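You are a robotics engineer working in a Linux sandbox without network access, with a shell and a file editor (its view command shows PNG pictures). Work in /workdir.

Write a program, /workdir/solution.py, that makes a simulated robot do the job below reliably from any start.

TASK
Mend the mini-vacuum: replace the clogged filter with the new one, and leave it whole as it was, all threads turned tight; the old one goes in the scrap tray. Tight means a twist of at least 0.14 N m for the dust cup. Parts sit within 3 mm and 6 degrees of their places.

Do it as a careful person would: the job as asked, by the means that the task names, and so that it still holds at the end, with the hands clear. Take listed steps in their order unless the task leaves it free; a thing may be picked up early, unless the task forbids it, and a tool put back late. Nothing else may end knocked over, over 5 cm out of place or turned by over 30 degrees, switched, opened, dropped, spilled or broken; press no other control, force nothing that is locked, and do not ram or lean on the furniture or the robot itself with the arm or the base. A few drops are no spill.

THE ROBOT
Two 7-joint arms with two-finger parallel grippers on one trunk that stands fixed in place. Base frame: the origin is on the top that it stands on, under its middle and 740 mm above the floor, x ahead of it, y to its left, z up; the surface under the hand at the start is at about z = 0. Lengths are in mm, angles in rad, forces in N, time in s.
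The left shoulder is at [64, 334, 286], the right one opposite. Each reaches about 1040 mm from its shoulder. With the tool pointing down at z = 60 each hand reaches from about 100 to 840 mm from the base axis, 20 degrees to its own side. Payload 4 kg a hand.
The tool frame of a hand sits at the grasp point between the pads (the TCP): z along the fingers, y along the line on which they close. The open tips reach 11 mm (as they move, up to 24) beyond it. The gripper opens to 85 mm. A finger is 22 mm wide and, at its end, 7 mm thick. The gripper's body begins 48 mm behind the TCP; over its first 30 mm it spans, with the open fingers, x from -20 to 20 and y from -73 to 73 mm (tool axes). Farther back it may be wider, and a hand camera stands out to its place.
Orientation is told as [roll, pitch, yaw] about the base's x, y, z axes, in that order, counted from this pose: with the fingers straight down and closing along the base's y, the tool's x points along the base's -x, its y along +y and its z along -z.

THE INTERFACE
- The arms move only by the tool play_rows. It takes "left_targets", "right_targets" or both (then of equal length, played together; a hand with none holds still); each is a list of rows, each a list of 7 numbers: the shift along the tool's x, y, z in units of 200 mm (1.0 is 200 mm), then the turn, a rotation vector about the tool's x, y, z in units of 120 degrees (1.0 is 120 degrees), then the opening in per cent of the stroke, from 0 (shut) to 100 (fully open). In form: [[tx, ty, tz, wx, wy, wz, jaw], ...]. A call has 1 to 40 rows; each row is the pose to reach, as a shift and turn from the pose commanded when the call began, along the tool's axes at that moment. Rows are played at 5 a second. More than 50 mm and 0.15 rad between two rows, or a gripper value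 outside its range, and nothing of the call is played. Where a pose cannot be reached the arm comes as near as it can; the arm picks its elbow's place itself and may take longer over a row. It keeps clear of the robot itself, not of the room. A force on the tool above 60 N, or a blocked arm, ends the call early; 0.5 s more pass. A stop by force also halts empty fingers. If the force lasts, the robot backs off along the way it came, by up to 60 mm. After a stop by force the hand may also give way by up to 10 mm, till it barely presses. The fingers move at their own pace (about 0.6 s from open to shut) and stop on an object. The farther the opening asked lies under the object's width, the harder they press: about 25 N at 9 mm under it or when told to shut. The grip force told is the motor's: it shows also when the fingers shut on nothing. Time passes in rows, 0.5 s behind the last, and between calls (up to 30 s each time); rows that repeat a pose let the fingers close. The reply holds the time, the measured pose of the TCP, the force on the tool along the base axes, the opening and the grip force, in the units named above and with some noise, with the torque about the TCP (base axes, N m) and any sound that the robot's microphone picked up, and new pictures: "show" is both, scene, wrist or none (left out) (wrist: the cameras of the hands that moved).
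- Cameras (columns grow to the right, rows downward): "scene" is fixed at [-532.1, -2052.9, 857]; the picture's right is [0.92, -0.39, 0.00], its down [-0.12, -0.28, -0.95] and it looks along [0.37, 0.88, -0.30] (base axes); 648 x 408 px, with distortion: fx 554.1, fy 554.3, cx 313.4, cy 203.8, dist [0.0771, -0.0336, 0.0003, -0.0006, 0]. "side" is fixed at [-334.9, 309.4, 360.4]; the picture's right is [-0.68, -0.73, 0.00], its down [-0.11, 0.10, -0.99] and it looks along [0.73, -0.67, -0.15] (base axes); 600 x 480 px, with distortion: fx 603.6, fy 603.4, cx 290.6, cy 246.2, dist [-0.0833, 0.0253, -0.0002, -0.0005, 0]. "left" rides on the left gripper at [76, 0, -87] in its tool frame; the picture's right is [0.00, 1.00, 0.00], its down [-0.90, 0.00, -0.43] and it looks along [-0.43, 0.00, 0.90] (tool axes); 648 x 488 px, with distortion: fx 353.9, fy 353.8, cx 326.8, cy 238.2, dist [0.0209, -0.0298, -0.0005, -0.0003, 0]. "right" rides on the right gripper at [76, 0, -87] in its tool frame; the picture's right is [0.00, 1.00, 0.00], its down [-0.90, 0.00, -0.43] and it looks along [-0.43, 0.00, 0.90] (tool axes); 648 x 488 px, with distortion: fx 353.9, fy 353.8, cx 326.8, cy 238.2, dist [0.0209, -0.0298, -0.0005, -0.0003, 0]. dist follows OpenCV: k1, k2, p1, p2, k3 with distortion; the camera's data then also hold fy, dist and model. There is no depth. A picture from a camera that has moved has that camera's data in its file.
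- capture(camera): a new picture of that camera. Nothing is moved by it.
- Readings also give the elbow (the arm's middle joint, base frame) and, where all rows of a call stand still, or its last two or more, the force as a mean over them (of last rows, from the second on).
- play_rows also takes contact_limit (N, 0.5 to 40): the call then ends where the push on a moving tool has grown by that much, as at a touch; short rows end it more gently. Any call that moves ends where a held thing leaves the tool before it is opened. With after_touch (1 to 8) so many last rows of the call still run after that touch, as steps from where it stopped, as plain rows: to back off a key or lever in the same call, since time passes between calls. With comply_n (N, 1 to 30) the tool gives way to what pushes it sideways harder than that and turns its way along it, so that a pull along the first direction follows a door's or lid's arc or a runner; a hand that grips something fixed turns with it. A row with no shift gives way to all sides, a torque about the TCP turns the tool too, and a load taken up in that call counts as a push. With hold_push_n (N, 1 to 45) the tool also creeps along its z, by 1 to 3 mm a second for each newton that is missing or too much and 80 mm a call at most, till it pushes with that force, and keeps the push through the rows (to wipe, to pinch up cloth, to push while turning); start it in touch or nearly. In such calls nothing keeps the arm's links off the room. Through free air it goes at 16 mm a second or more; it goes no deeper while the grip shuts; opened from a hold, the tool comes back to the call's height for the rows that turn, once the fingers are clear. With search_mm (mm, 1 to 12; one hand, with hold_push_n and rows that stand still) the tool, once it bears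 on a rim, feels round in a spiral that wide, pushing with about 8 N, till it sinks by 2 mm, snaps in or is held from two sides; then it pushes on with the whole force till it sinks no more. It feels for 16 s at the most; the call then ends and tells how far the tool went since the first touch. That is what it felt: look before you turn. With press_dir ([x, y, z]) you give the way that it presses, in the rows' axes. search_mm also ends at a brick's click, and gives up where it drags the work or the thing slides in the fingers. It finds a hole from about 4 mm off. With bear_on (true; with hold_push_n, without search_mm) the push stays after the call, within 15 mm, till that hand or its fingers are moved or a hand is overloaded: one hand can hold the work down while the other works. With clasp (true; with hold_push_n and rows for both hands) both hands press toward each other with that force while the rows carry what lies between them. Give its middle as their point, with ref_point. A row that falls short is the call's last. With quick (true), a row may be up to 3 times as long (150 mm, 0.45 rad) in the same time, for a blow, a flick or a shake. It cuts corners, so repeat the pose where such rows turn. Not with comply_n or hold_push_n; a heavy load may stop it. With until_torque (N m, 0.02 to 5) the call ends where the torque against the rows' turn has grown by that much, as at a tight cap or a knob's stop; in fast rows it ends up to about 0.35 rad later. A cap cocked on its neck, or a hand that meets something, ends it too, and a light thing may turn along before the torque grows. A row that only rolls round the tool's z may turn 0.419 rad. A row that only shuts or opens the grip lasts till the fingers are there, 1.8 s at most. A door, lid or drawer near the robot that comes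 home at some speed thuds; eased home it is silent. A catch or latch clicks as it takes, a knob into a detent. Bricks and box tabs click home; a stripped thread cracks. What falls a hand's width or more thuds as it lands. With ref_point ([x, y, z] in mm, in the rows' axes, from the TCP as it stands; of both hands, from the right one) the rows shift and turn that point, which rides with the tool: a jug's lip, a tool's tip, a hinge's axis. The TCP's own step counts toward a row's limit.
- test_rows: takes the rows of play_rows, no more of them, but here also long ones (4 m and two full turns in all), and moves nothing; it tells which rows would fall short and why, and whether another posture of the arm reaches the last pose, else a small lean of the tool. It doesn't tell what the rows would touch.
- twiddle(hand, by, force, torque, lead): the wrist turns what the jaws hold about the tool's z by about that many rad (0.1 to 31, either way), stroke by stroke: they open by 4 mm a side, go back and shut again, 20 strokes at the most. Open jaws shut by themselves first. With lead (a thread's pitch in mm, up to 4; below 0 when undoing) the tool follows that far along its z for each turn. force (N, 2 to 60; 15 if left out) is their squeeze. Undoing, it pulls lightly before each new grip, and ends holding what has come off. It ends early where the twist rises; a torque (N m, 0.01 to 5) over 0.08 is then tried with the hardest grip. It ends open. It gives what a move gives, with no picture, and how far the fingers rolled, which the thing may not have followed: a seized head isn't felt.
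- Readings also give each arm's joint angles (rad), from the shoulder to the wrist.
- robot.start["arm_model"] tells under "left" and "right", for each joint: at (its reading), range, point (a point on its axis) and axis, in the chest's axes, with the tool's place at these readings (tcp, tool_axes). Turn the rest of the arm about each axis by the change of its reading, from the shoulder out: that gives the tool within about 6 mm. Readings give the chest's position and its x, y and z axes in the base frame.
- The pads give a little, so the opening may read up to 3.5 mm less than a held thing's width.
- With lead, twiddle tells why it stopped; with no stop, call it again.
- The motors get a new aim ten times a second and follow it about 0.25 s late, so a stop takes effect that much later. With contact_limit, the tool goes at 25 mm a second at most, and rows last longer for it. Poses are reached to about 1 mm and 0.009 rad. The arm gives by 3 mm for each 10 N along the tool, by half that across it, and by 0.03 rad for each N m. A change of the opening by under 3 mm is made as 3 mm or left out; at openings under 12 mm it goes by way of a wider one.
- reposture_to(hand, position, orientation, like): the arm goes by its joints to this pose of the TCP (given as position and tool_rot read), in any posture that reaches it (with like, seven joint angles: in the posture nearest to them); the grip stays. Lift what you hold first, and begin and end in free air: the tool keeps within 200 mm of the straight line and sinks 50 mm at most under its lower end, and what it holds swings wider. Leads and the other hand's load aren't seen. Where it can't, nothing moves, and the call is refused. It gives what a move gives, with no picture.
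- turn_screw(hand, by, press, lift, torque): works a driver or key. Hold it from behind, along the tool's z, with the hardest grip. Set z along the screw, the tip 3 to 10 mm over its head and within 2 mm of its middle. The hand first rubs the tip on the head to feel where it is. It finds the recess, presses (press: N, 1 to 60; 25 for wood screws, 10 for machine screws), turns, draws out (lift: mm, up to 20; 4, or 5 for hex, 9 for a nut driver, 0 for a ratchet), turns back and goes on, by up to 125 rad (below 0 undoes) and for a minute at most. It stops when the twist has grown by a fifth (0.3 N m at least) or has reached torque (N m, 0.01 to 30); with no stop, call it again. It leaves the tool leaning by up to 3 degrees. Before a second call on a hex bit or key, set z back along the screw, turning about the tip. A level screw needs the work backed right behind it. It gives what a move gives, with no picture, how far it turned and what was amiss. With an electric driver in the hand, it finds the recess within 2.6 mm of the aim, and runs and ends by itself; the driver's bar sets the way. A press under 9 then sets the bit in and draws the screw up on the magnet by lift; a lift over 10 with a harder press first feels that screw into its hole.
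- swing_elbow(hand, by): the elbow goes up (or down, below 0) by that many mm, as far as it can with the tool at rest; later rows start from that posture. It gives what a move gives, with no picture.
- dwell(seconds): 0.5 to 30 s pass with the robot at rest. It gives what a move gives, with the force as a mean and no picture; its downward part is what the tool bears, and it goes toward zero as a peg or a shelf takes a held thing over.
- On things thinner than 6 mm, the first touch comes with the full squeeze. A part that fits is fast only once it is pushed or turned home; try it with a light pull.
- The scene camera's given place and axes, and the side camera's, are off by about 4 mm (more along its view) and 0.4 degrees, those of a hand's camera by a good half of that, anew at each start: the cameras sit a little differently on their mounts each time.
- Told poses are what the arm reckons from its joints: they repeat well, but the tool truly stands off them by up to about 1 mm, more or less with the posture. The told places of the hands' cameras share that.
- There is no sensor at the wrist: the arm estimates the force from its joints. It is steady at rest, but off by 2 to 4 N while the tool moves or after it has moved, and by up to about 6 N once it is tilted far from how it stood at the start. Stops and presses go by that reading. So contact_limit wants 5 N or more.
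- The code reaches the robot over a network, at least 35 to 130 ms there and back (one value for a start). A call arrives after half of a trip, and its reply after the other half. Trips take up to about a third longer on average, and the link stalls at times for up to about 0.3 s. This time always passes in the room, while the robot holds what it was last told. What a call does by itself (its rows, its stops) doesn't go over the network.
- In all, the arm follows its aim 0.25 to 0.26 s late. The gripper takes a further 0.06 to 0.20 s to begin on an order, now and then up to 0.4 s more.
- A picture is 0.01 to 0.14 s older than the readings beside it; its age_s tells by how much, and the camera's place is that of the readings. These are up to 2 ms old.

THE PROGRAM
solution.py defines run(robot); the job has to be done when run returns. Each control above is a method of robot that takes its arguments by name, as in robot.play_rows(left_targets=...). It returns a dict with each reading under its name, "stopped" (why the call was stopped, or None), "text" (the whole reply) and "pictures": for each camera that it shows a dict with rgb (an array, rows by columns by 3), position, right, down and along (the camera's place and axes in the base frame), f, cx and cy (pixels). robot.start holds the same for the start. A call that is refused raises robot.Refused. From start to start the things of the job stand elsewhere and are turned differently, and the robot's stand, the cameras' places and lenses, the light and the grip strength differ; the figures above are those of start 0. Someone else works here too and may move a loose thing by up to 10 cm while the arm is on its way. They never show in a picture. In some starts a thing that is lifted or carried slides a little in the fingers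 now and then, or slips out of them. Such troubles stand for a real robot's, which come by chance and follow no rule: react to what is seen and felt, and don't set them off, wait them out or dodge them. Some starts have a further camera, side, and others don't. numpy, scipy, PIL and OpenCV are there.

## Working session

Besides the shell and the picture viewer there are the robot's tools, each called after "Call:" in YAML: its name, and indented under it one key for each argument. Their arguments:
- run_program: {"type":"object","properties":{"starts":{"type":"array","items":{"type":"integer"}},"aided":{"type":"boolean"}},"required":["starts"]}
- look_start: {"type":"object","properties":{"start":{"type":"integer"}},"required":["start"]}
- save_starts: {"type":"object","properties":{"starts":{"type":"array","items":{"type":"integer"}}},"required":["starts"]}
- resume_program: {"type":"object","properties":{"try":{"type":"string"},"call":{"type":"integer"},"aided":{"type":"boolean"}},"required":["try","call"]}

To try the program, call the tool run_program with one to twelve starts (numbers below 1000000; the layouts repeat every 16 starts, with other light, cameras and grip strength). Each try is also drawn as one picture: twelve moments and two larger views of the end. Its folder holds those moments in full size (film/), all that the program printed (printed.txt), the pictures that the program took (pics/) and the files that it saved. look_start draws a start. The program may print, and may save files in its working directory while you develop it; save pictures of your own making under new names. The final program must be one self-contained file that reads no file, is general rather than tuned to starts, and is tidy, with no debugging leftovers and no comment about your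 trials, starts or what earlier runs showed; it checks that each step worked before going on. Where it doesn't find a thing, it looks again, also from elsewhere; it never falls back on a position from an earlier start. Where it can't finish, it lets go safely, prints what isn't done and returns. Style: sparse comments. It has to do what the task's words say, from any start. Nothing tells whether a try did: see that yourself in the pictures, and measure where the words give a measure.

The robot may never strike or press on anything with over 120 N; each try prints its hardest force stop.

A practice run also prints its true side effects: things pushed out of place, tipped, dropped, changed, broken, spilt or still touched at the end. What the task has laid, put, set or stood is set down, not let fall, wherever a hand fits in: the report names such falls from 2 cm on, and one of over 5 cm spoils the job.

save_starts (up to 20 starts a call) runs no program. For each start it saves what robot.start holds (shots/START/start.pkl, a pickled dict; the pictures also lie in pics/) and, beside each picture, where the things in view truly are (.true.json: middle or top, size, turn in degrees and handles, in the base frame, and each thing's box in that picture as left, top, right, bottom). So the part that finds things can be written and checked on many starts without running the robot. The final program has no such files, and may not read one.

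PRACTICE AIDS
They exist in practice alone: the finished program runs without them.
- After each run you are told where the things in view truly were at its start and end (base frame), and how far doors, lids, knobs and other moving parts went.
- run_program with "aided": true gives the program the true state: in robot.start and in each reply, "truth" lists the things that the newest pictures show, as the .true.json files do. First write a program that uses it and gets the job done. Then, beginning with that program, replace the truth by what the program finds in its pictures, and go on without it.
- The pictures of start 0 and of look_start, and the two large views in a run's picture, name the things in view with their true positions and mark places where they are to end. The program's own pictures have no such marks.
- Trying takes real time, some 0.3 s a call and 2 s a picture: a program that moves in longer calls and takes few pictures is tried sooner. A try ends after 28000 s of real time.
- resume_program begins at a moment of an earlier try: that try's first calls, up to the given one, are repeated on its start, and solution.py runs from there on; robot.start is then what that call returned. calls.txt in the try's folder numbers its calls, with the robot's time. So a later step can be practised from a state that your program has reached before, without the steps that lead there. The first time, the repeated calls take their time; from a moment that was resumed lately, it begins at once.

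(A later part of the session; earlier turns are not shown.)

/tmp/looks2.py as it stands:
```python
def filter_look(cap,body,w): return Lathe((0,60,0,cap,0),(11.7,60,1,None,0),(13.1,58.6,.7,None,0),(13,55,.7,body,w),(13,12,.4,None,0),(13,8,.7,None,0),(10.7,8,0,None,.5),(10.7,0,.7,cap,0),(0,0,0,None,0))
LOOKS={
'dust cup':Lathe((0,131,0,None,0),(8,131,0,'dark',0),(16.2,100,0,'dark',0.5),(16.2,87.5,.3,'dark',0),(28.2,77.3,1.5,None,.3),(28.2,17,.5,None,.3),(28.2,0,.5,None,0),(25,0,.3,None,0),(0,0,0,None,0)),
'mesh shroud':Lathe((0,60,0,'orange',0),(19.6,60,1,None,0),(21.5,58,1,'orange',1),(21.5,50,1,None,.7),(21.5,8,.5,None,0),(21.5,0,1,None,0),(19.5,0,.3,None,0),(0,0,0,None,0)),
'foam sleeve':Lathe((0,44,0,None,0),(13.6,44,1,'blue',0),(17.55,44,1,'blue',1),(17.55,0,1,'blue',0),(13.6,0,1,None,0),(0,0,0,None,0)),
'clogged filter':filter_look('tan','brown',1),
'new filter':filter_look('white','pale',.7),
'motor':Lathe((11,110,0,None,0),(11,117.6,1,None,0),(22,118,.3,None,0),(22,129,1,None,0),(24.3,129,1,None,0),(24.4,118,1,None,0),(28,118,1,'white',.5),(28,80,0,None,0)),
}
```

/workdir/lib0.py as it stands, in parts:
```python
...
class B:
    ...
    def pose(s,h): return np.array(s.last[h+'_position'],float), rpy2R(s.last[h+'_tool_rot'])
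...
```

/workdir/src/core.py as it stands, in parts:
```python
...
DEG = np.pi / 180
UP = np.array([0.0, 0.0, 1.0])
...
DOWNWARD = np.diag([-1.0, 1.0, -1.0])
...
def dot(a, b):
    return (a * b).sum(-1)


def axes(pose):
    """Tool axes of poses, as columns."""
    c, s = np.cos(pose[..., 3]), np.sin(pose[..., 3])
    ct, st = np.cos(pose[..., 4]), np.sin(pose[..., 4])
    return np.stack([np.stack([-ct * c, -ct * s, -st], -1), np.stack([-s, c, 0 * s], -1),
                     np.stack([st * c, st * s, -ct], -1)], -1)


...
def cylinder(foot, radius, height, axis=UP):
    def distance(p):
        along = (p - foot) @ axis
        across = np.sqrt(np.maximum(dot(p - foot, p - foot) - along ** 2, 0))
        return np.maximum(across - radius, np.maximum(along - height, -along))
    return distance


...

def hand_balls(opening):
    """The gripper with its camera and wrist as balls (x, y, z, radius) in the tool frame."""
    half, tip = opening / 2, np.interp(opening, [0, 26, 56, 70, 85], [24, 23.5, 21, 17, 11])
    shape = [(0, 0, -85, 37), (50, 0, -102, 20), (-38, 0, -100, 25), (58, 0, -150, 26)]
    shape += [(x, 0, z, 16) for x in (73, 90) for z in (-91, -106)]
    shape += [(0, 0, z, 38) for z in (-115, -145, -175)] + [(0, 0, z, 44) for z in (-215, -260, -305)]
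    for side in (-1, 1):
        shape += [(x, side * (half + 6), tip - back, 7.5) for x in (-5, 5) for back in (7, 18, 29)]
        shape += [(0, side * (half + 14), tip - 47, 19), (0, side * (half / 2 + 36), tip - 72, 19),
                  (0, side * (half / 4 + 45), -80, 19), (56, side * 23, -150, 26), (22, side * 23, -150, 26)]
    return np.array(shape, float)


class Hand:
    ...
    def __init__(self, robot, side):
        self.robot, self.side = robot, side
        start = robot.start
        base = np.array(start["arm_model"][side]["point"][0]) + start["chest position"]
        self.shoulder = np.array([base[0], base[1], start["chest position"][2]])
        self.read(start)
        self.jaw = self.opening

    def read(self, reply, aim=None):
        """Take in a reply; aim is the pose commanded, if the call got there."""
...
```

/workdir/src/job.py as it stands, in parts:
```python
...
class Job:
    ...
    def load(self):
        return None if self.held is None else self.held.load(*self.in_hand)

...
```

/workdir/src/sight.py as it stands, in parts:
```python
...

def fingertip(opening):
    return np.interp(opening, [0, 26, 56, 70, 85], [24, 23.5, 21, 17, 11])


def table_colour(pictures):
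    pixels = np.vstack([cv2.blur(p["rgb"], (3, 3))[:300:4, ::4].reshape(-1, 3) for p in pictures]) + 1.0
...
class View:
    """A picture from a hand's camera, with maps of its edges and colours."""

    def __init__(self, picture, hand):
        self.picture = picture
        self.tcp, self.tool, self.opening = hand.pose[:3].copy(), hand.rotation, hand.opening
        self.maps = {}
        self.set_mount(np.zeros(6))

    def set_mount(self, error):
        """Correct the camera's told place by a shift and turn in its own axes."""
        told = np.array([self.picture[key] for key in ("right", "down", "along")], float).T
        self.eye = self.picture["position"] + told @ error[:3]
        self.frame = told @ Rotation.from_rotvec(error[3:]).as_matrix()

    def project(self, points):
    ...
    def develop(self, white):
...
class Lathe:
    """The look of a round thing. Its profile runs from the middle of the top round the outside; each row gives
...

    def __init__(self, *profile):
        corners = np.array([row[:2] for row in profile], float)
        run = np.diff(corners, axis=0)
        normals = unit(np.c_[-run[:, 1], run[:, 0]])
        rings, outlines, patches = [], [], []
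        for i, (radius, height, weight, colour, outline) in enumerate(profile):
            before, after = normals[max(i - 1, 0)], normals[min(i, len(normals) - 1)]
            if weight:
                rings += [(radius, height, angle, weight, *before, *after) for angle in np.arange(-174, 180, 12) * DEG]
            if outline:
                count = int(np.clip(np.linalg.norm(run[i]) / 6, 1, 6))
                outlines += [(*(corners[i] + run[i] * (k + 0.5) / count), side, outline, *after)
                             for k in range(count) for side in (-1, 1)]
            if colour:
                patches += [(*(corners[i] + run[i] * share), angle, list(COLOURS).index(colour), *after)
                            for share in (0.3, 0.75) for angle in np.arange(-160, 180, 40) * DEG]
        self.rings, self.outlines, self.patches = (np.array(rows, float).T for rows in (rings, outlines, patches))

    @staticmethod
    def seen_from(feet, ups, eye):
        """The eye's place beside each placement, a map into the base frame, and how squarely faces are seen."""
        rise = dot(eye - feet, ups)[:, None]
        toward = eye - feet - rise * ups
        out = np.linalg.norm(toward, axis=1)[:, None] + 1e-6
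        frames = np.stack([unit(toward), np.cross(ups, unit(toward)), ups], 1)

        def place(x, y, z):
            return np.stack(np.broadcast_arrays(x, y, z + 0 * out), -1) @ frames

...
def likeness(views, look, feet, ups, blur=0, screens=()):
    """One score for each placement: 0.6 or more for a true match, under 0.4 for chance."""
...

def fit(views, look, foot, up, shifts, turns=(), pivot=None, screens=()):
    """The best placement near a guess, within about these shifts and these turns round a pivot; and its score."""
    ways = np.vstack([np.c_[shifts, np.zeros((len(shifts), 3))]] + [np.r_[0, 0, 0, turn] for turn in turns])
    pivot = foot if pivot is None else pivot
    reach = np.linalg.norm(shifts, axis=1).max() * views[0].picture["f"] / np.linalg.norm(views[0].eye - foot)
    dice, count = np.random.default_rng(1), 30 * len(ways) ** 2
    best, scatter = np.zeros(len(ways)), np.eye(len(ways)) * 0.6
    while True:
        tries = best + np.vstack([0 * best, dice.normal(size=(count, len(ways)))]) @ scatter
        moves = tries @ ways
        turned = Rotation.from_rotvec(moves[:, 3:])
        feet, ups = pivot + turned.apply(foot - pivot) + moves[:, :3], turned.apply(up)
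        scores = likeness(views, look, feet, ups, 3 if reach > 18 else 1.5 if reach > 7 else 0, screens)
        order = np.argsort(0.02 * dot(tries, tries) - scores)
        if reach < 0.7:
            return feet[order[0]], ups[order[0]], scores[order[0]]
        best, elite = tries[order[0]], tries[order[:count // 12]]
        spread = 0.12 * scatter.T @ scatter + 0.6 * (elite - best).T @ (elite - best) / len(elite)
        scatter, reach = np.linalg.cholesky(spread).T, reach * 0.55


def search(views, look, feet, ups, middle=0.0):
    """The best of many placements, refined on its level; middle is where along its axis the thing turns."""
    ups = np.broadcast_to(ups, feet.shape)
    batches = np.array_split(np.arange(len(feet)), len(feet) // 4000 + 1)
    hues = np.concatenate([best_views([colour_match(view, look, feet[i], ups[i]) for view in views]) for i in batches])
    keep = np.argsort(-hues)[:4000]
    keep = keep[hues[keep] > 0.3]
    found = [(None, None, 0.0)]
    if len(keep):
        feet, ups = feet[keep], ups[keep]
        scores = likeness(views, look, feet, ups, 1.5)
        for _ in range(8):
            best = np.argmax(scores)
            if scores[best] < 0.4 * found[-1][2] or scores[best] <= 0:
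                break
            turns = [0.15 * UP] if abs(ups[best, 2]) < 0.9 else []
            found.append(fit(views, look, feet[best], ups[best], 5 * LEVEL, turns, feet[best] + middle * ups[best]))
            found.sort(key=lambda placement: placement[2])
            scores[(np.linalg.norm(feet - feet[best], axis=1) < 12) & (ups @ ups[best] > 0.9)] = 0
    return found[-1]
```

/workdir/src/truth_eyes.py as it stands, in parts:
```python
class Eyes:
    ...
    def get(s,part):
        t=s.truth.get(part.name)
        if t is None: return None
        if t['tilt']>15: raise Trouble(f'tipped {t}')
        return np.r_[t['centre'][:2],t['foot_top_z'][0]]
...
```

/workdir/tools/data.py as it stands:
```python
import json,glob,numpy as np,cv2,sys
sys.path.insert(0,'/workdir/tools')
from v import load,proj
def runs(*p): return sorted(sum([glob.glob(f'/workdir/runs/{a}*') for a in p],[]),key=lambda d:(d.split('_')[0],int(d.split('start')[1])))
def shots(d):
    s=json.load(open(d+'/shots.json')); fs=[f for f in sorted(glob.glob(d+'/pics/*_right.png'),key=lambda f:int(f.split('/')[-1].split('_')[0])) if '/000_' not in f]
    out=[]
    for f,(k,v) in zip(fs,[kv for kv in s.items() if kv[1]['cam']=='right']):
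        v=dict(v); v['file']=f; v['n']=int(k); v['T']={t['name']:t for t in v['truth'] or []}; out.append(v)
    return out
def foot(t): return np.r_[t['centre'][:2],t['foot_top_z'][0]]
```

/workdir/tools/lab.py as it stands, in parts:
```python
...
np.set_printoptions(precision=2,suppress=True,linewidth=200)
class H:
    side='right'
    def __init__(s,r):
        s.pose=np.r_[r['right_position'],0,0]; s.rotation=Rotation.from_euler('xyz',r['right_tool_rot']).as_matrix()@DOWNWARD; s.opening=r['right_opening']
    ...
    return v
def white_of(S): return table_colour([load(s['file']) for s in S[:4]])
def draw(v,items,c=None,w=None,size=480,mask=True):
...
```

View /workdir/view/a.png

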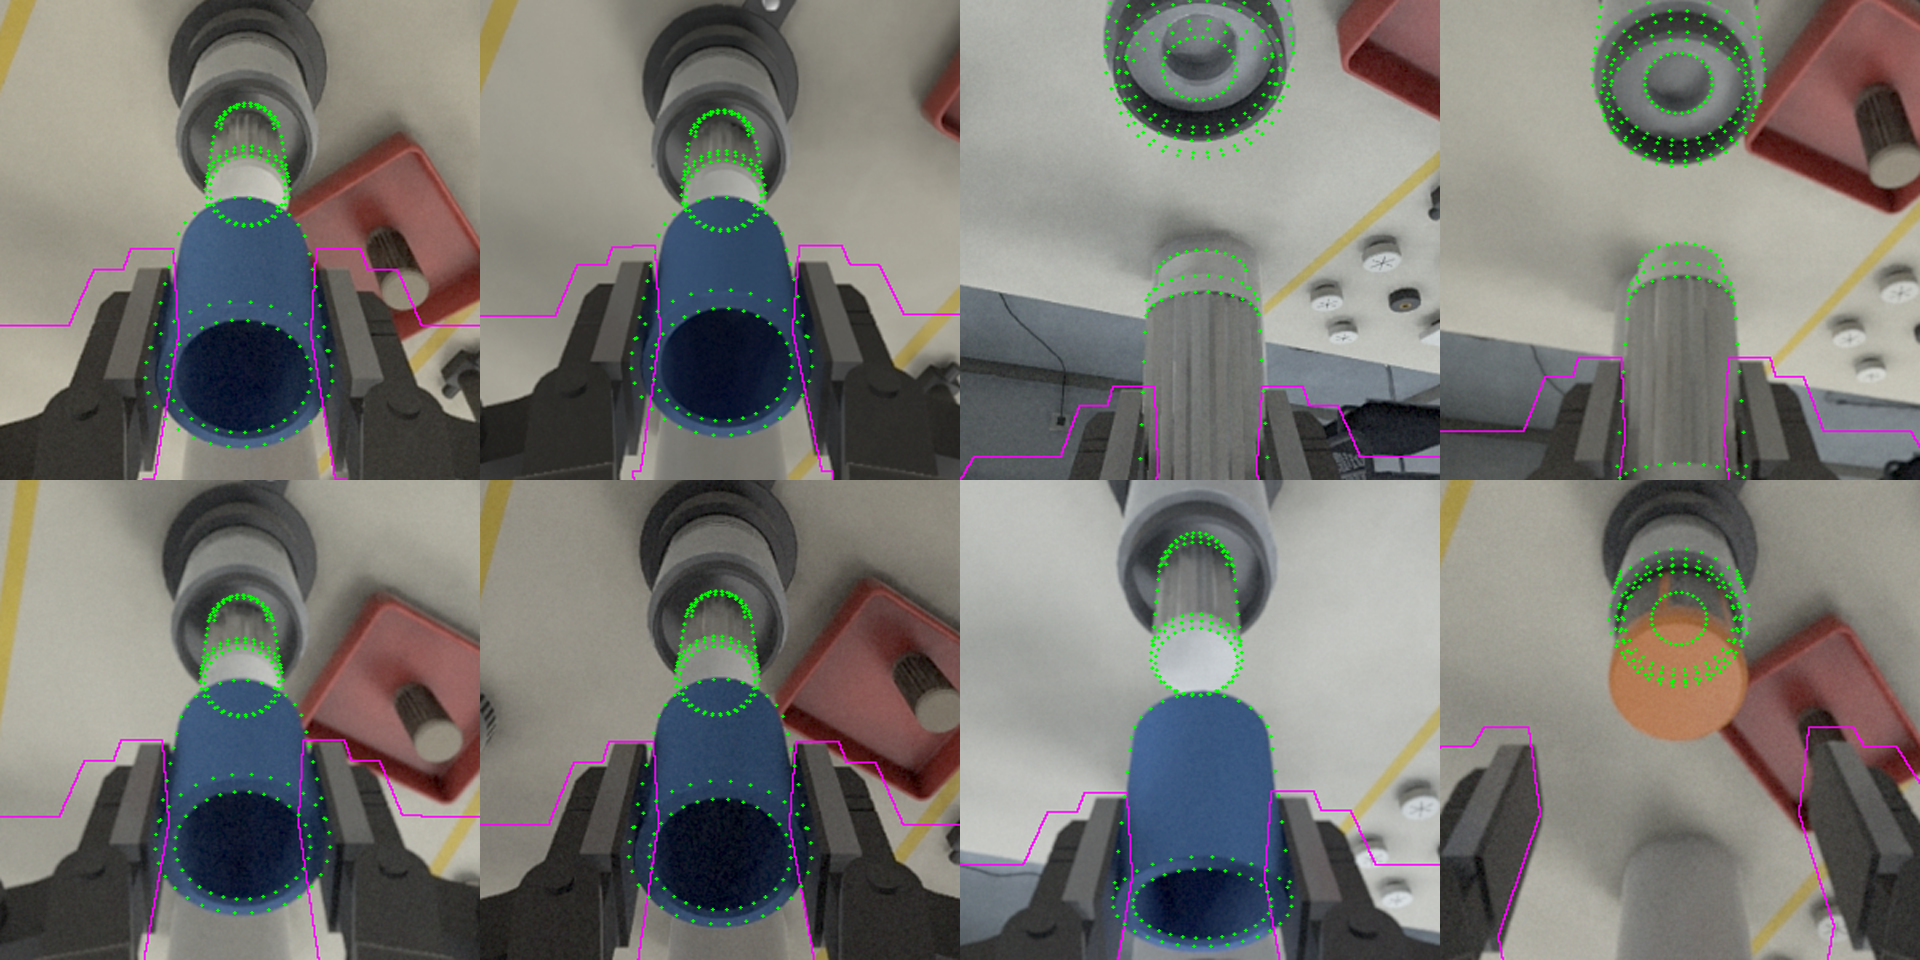

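```bash
cd /workdir
grep -h "grip<hold_motor" runs/025*/log.txt | sed 's/.*F\[/F[/' | cut -c1-40 | tr '\n' ' '; echo; python3 - <<'E'
import sys; sys.path.insert(0,'/workdir/tools')
from data import *
for d in runs('025'):
    S=shots(d); o=[]; last=None
    for i,s in enumerate(S):
        t=s['T'].get('vacuum motor unit')
        if t and (t['yaw'],t['tilt'])!=last: o.append(f"{i}:{t['yaw']:.0f}/{t['tilt']}"); last=(t['yaw'],t['tilt'])
    print(d[-4:],' '.join(o))
E
python3 - <<'E'
s=open('/workdir/src/sight.py').read()
s=s.replace('''    def __init__(self, picture, hand):
        self.picture = picture
        self.tcp, self.tool, self.opening = hand.pose[:3].copy(), hand.rotation, hand.opening
        self.maps = {}
        self.set_mount(np.zeros(6))

    def set_mount(self, error):
        """Correct the camera's told place by a shift and turn in its own axes."""
        told = np.array([self.picture[key] for key in ("right", "down", "along")], float).T
        self.eye = self.picture["position"] + told @ error[:3]
        self.frame = told @ Rotation.from_rotvec(error[3:]).as_matrix()
''','''    def __init__(self, picture, mount, opening):
        self.picture, self.opening, self.maps = picture, opening, {}
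        self.told = camera_axes(picture)
        self.tool = self.told @ mount[1].T
        self.tcp = picture["position"] - self.tool @ mount[0]
        self.correct(np.zeros(6))

    def correct(self, error):
        """Correct the camera's told place by a shift and a turn in its own axes."""
        self.eye = self.picture["position"] + self.told @ error[:3]
        self.frame = self.told @ Rotation.from_rotvec(error[3:]).as_matrix()
''')
s=s.replace('''def fingertip(opening):
    return np.interp(opening, [0, 26, 56, 70, 85], [24, 23.5, 21, 17, 11])
''','''def camera_axes(picture):
    return np.array([picture[key] for key in ("right", "down", "along")], float).T
''')
s=s.replace('''    def __init__(self, *profile):
        corners''','''    def __init__(self, *profile, oval=(1, 1)):
        self.stretch = np.r_[oval, 1]
        corners''')
s=s.replace('''    @staticmethod
    def seen_from(feet, ups, eye):''','''    def seen_from(self, feet, ups, eye):''')
s=s.replace("return np.stack(np.broadcast_arrays(x, y, z + 0 * out), -1) @ frames","return np.stack(np.broadcast_arrays(x, y, z + 0 * out), -1) * self.stretch @ frames")
a=s.index('def fit('); b=s.index('def search(')
s=s[:a]+'''def fit(views, look, foot, up, shifts, turns=(), pivot=None, screens=()):
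    """The best placement near a guess, within about these shifts and these turns round a pivot; and its score."""
    ways = np.vstack([np.c_[shifts, np.zeros((len(shifts), 3))]] + [np.r_[0, 0, 0, turn] for turn in turns])
    pivot = foot if pivot is None else pivot
    reach = np.linalg.norm(shifts, axis=1).max() * views[0].picture["f"] / np.linalg.norm(views[0].eye - foot)
    dice, count = np.random.default_rng(1), 100 * len(ways)
    elite, scatter = np.zeros((1, len(ways))), np.eye(len(ways)) * 0.6
    while True:
        parents = elite[(dice.random(count) ** 2 * len(elite)).astype(int)]
        tries = np.vstack([elite, parents + dice.normal(size=parents.shape) @ scatter])
        moves = tries @ ways
        turned = Rotation.from_rotvec(moves[:, 3:])
        feet, ups = pivot + turned.apply(foot - pivot) + moves[:, :3], turned.apply(up)
        gap = reach / count ** (1 / len(ways))
        scores = likeness(views, look, feet, ups, 3 if gap > 6 else 1.5 if gap > 2.5 else 0, screens)
        order = np.argsort(0.02 * dot(tries, tries) - scores)
        if reach < 0.8:
            return feet[order[0]], ups[order[0]], scores[order[0]]
        elite = tries[order[:count // 16]]
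        spread = 0.1 * scatter.T @ scatter + 0.25 * np.cov(elite.T)
        scatter, reach = np.linalg.cholesky(spread).T, reach * 0.55


'''+s[b:]
open('/workdir/src/sight.py','w').write(s)
s=open('/workdir/src/core.py').read()
s=s.replace('''def hand_balls(opening):''','''def fingertip(opening):
    return np.interp(opening, [0, 26, 56, 70, 85], [24, 23.5, 21, 17, 11])


def hand_balls(opening):''').replace("opening / 2, np.interp(opening, [0, 26, 56, 70, 85], [24, 23.5, 21, 17, 11])","opening / 2, fingertip(opening)")
open('/workdir/src/core.py','w').write(s)
s=open('/workdir/tools/lab.py').read()
a=s.index('class H:'); b=s.index('def white_of')
s=s[:a]+'''def mount_of(d):
    p=load(d+'/pics/000_right.png'); s=shots(d)[0]; p=load(s['file']); r=s['reply']; R=Rotation.from_euler('xyz',r['right_tool_rot']).as_matrix()@DOWNWARD
    return (p['position']-r['right_position'])@R,R.T@camera_axes(p)
_m={}
def view_of(s,white=None,mount=None):
    d=s['file'].split('/pics')[0]
    if d not in _m: _m[d]=mount_of(d)
    v=View(load(s['file']),_m[d],s['reply']['right_opening'])
    if mount is not None: v.correct(mount)
    if white is not None: v.develop(white)
    return v
'''+s[b:]
open('/workdir/tools/lab.py','w').write(s)
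E
cat > /tmp/t7.py <<'E'
import sys,pickle; sys.path.insert(0,'tools')
from lab import *
from collections import defaultdict
exec(open('/tmp/looks2.py').read())
M=pickle.load(open('/tmp/M.pkl','rb'))
R=defaultdict(list); rng=np.random.default_rng(0)
SL=((0,44,0,None,0),(13.6,44,1,'blue',0),(17.55,44,1,'blue',1),(17.55,0,1,'blue',0),(13.6,0,1,None,0),(0,0,0,None,0))
for d in runs('024','025'):
    S=shots(d); w,err=M[d]
    if len(S)<40: continue
    for i,j,n,looks in((33,35,'foam sleeve',{f'oval{a},{b}':Lathe(*SL,oval=(a,b)) for a,b in((1,1),(1,.93),(1.03,.93),(1.06,.93),(1.06,.9),(1.03,.95))}),(18,20,'foam sleeve',0),(28,30,'new filter',0),(38,40,'mesh shroud',0),(43,45,'dust cup',0),(7,10,'dust cup',0),(23,25,'clogged filter',0)):
        if j>=len(S)-2 or n not in S[j]['T'] or S[j]['T'][n]['tilt']>0 or S[j]['who']!='feel_in_hand<lift': continue
        v=view_of(S[i],w,err); f0=foot(S[i]['T'][n]); g,_,_=fit([v],LOOKS[n],f0,UP,np.eye(3)*[4,4,3]); off=g-f0
        v=view_of(S[j],w,err); f0=foot(S[j]['T'][n]); x,y,z=v.tool.T; X=np.cross(y,UP)
        for k,L in (looks or {n+str(j):LOOKS[n]}).items():
            t=time.time(); f,u,sc=fit([v],L,f0+off+x*rng.normal()*1.5+z*rng.normal()*2,UP,np.array([x*4,z*6,y*1.5]),[y*4*DEG],v.tcp); e=f-f0-off
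            R[k].append([e@X,e@y,e[2],np.degrees(u@X),sc,time.time()-t])
    for i in(25,31):
        s=S[i]; v=view_of(s,w,err); g0=np.r_[s['T']['vacuum motor unit']['centre'][:2],0.]; X=np.cross(v.tool[:,1],UP); t=time.time()
        g,_,sg=fit([v],LOOKS['motor'],g0+np.r_[rng.normal(size=2),0],UP,np.eye(3)*[4,4,3]); n='clogged filter' if i==25 else 'new filter'; k=23 if i==25 else 32
        f0=foot(S[k]['T'][n]); f,_,_=fit([view_of(S[k],w,err)],LOOKS[n],f0,UP,np.eye(3)*[4,4,3],screens=[cylinder(g0,24,129)]); e=(g-g0)-(f-f0)
        R['motor-filter'].append([e@X,e@v.tool[:,1],e[2],0,sg,time.time()-t])
for k,x in R.items():
    x=np.array(x); print(f'{k:17s} n{len(x):3d} mean',x[:,:4].mean(0),'sd',x[:,:4].std(0),'score',np.percentile(x[:,4],[0,50]),'t%.2f'%x[:,5].mean())
E
python3 /tmp/t7.py 2>&1 | tail -16
```

```text
F[-1.0 0.2 0.3] o55.4 ff28.2 q7 -0.4 F[-0.5 -2.1 3.7] o55.4 ff27.0 q7 -0.4 F[3.6 0.9 1.4] o55.6 ff35.8 q7 -0.4 F[0.9 -1.7 0.6] o55.7 ff39.6 q7 -0.5 F[-0.1 -0.3 1.2] o55.7 ff30.8 q7 -0.6 F[-0.8 0.1 -0.7] o55.7 ff31.0 q7 -0.6 F[0.2 -1.6 -1.1] o55.6 ff26.7 q7 -0.3 F[-1.5 -0.6 0.2] o55.6 ff27.0 q7 -0.3 F[-1.0 6.3 -0.8] o55.6 ff42.5 q7 -0.3 F[1.9 1.6 2.3] o55.7 ff44.3 q7 -0.7 F[0.6 1.2 2.0] o55.7 ff43.6 q7 -0.7 F[-1.9 1.7 2.5] o55.6 ff43.9 q7 -0.6 F[-0.3 -1.2 0.1] o55.6 ff28.8 q7 -0.5 F[0.4 -0.5 0.8] o55.6 ff28.5 q7 -0.5 F[0.0 1.2 -0.5] o55.6 ff43.0 q7 -0.2 F[1.0 0.5 -0.8] o55.6 ff42.9 q7 -0.5 F[0.7 2.5 -0.2] o55.6 ff22.0 q7 -0.3 F[-0.2 2.7 -0.8] o55.6 ff21.8 q7 -0.3 F[-0.6 1.3 1.6] o55.6 ff36.3 q7 -0.4 F[-0.6 0.7 1.7] o55.6 ff36.6 q7 -0.4 
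t116 0:-90/0 7:-91/0 43:-91/1 47:-92/0
t117 0:-90/0
t118 0:-90/0
t119 0:-90/0
t120 0:-90/0 7:-89/0 37:-90/0
t121 0:-90/0 7:-89/0
t122 0:-90/0
t123 0:-90/0
t124 0:-90/0 43:-91/0
t125 0:-90/0 43:-91/0 47:-96/0
t126 0:-90/0 47:-91/0
t127 0:-90/0 42:-87/0 43:-86/0
oval1,1           n 20 mean [ 1.29  0.16 -0.99 -0.58] sd [0.6  0.73 0.73 0.4 ] score [0.72 0.82] t0.10
oval1,0.93        n 20 mean [ 0.22  0.05  0.43 -0.88] sd [0.69 0.62 0.77 0.2 ] score [0.91 0.95] t0.09
oval1.03,0.93     n 20 mean [ 1.05  0.05 -0.65 -0.54] sd [0.67 0.62 0.73 0.24] score [0.82 0.92] t0.09
oval1.06,0.93     n 20 mean [ 1.46  0.07 -1.53  0.09] sd [1.53 0.61 1.21 0.9 ] score [0.75 0.85] t0.09
oval1.06,0.9      n 20 mean [-0.71  0.04 -0.09  1.18] sd [2.71 0.61 1.81 1.43] score [0.68 0.73] t0.10
oval1.03,0.95     n 20 mean [ 1.53  0.07 -1.3  -0.41] sd [0.69 0.63 0.81 0.3 ] score [0.92 0.95] t0.10
foam sleeve20     n 19 mean [ 1.09  0.1  -1.37 -0.74] sd [0.57 0.56 0.49 0.34] score [0.89 1.  ] t0.11
new filter30      n 20 mean [ 0.24  0.2   0.12 -0.08] sd [0.72 0.55 0.71 0.48] score [0.39 0.63] t0.16
mesh shroud40     n 20 mean [-0.08  0.05  0.08  0.04] sd [0.5  0.49 0.52 0.22] score [0.47 0.66] t0.14
dust cup45        n 19 mean [ 0.45  0.11  0.72 -0.74] sd [1.4  0.45 1.72 0.73] score [0.6  0.64] t0.12
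dust cup10        n 16 mean [-0.09 -0.13  0.2   0.3 ] sd [0.88 0.47 1.5  0.82] score [0.59 0.65] t0.13
clogged filter25  n 14 mean [ 0.33  0.09 -0.26 -0.01] sd [0.42 0.57 0.83 0.27] score [0.68 0.79] t0.14
motor-filter      n 40 mean [ 0.02 -0.08 -0.47  0.  ] sd [0.88 0.46 0.85 0.  ] score [0.35 0.74] t0.20
```

```bash
cd /workdir && ls -la . src tools | head -80 && cat build.sh && wc -l src/*.py
```

```text
.:
total 96
drwxr-xr-x  9 agent agent  4096 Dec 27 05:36 .
drwxr-xr-x 22 root  root   4096 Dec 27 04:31 ..
-rwxr-xr-x  1 agent agent   342 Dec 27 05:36 build.sh
-rw-r--r--  1 agent agent  1041 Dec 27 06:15 ex.py
-rw-r--r--  1 agent agent  4338 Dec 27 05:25 lib0.py
drwxr-xr-x  2 agent agent  4096 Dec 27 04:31 pics
drwxr-xr-x 51 agent agent  4096 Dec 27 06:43 runs
drwxr-xr-x 18 agent agent  4096 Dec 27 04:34 shots
-rw-r--r--  1 agent agent 35242 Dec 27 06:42 solution.py
drwxr-xr-x  2 agent agent  4096 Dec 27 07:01 src
drwxr-xr-x  3 agent agent  4096 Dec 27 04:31 start0
drwxr-xr-x  2 agent agent  4096 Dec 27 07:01 tools
drwxr-xr-x  2 agent agent  4096 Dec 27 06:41 view

src:
total 72
drwxr-xr-x 2 agent agent  4096 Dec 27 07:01 .
drwxr-xr-x 9 agent agent  4096 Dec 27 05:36 ..
-rw-r--r-- 1 agent agent 12349 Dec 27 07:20 core.py
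-rw-r--r-- 1 agent agent  3401 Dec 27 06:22 dev.py
-rw-r--r-- 1 agent agent 17057 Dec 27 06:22 job.py
-rw-r--r-- 1 agent agent  1468 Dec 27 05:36 parts.py
-rw-r--r-- 1 agent agent 13591 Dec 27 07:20 sight.py
-rw-r--r-- 1 agent agent  1045 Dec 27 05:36 truth_eyes.py

tools:
total 48
drwxr-xr-x 2 agent agent 4096 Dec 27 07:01 .
drwxr-xr-x 9 agent agent 4096 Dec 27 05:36 ..
-rw-r--r-- 1 agent agent  691 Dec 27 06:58 data.py
-rw-r--r-- 1 agent agent 4774 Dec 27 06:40 fake.py
-rw-r--r-- 1 agent agent 1471 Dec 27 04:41 kin.py
-rw-r--r-- 1 agent agent 2087 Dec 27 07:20 lab.py
-rw-r--r-- 1 agent agent  750 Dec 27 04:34 mont.py
-rw-r--r-- 1 agent agent  936 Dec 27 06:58 moved.py
-rw-r--r-- 1 agent agent 1384 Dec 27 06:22 sum.py
-rw-r--r-- 1 agent agent  199 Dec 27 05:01 tr.py
-rw-r--r-- 1 agent agent 1850 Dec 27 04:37 v.py
#!/bin/bash
# build.sh truth|dev|final
cd /workdir/src
case $1 in
 truth) cat core.py parts.py truth_eyes.py job.py dev.py ;;
 dev) cat core.py parts.py eyes.py job.py dev.py ;;
 final) cat core.py parts.py eyes.py job.py ;;
esac > ../solution.py
python3 -c "import ast;ast.parse(open('/workdir/solution.py').read())" && wc -l ../solution.py
  276 src/core.py
   53 src/dev.py
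  367 src/job.py
   38 src/parts.py
  253 src/sight.py
   24 src/truth_eyes.py
 1011 total
```

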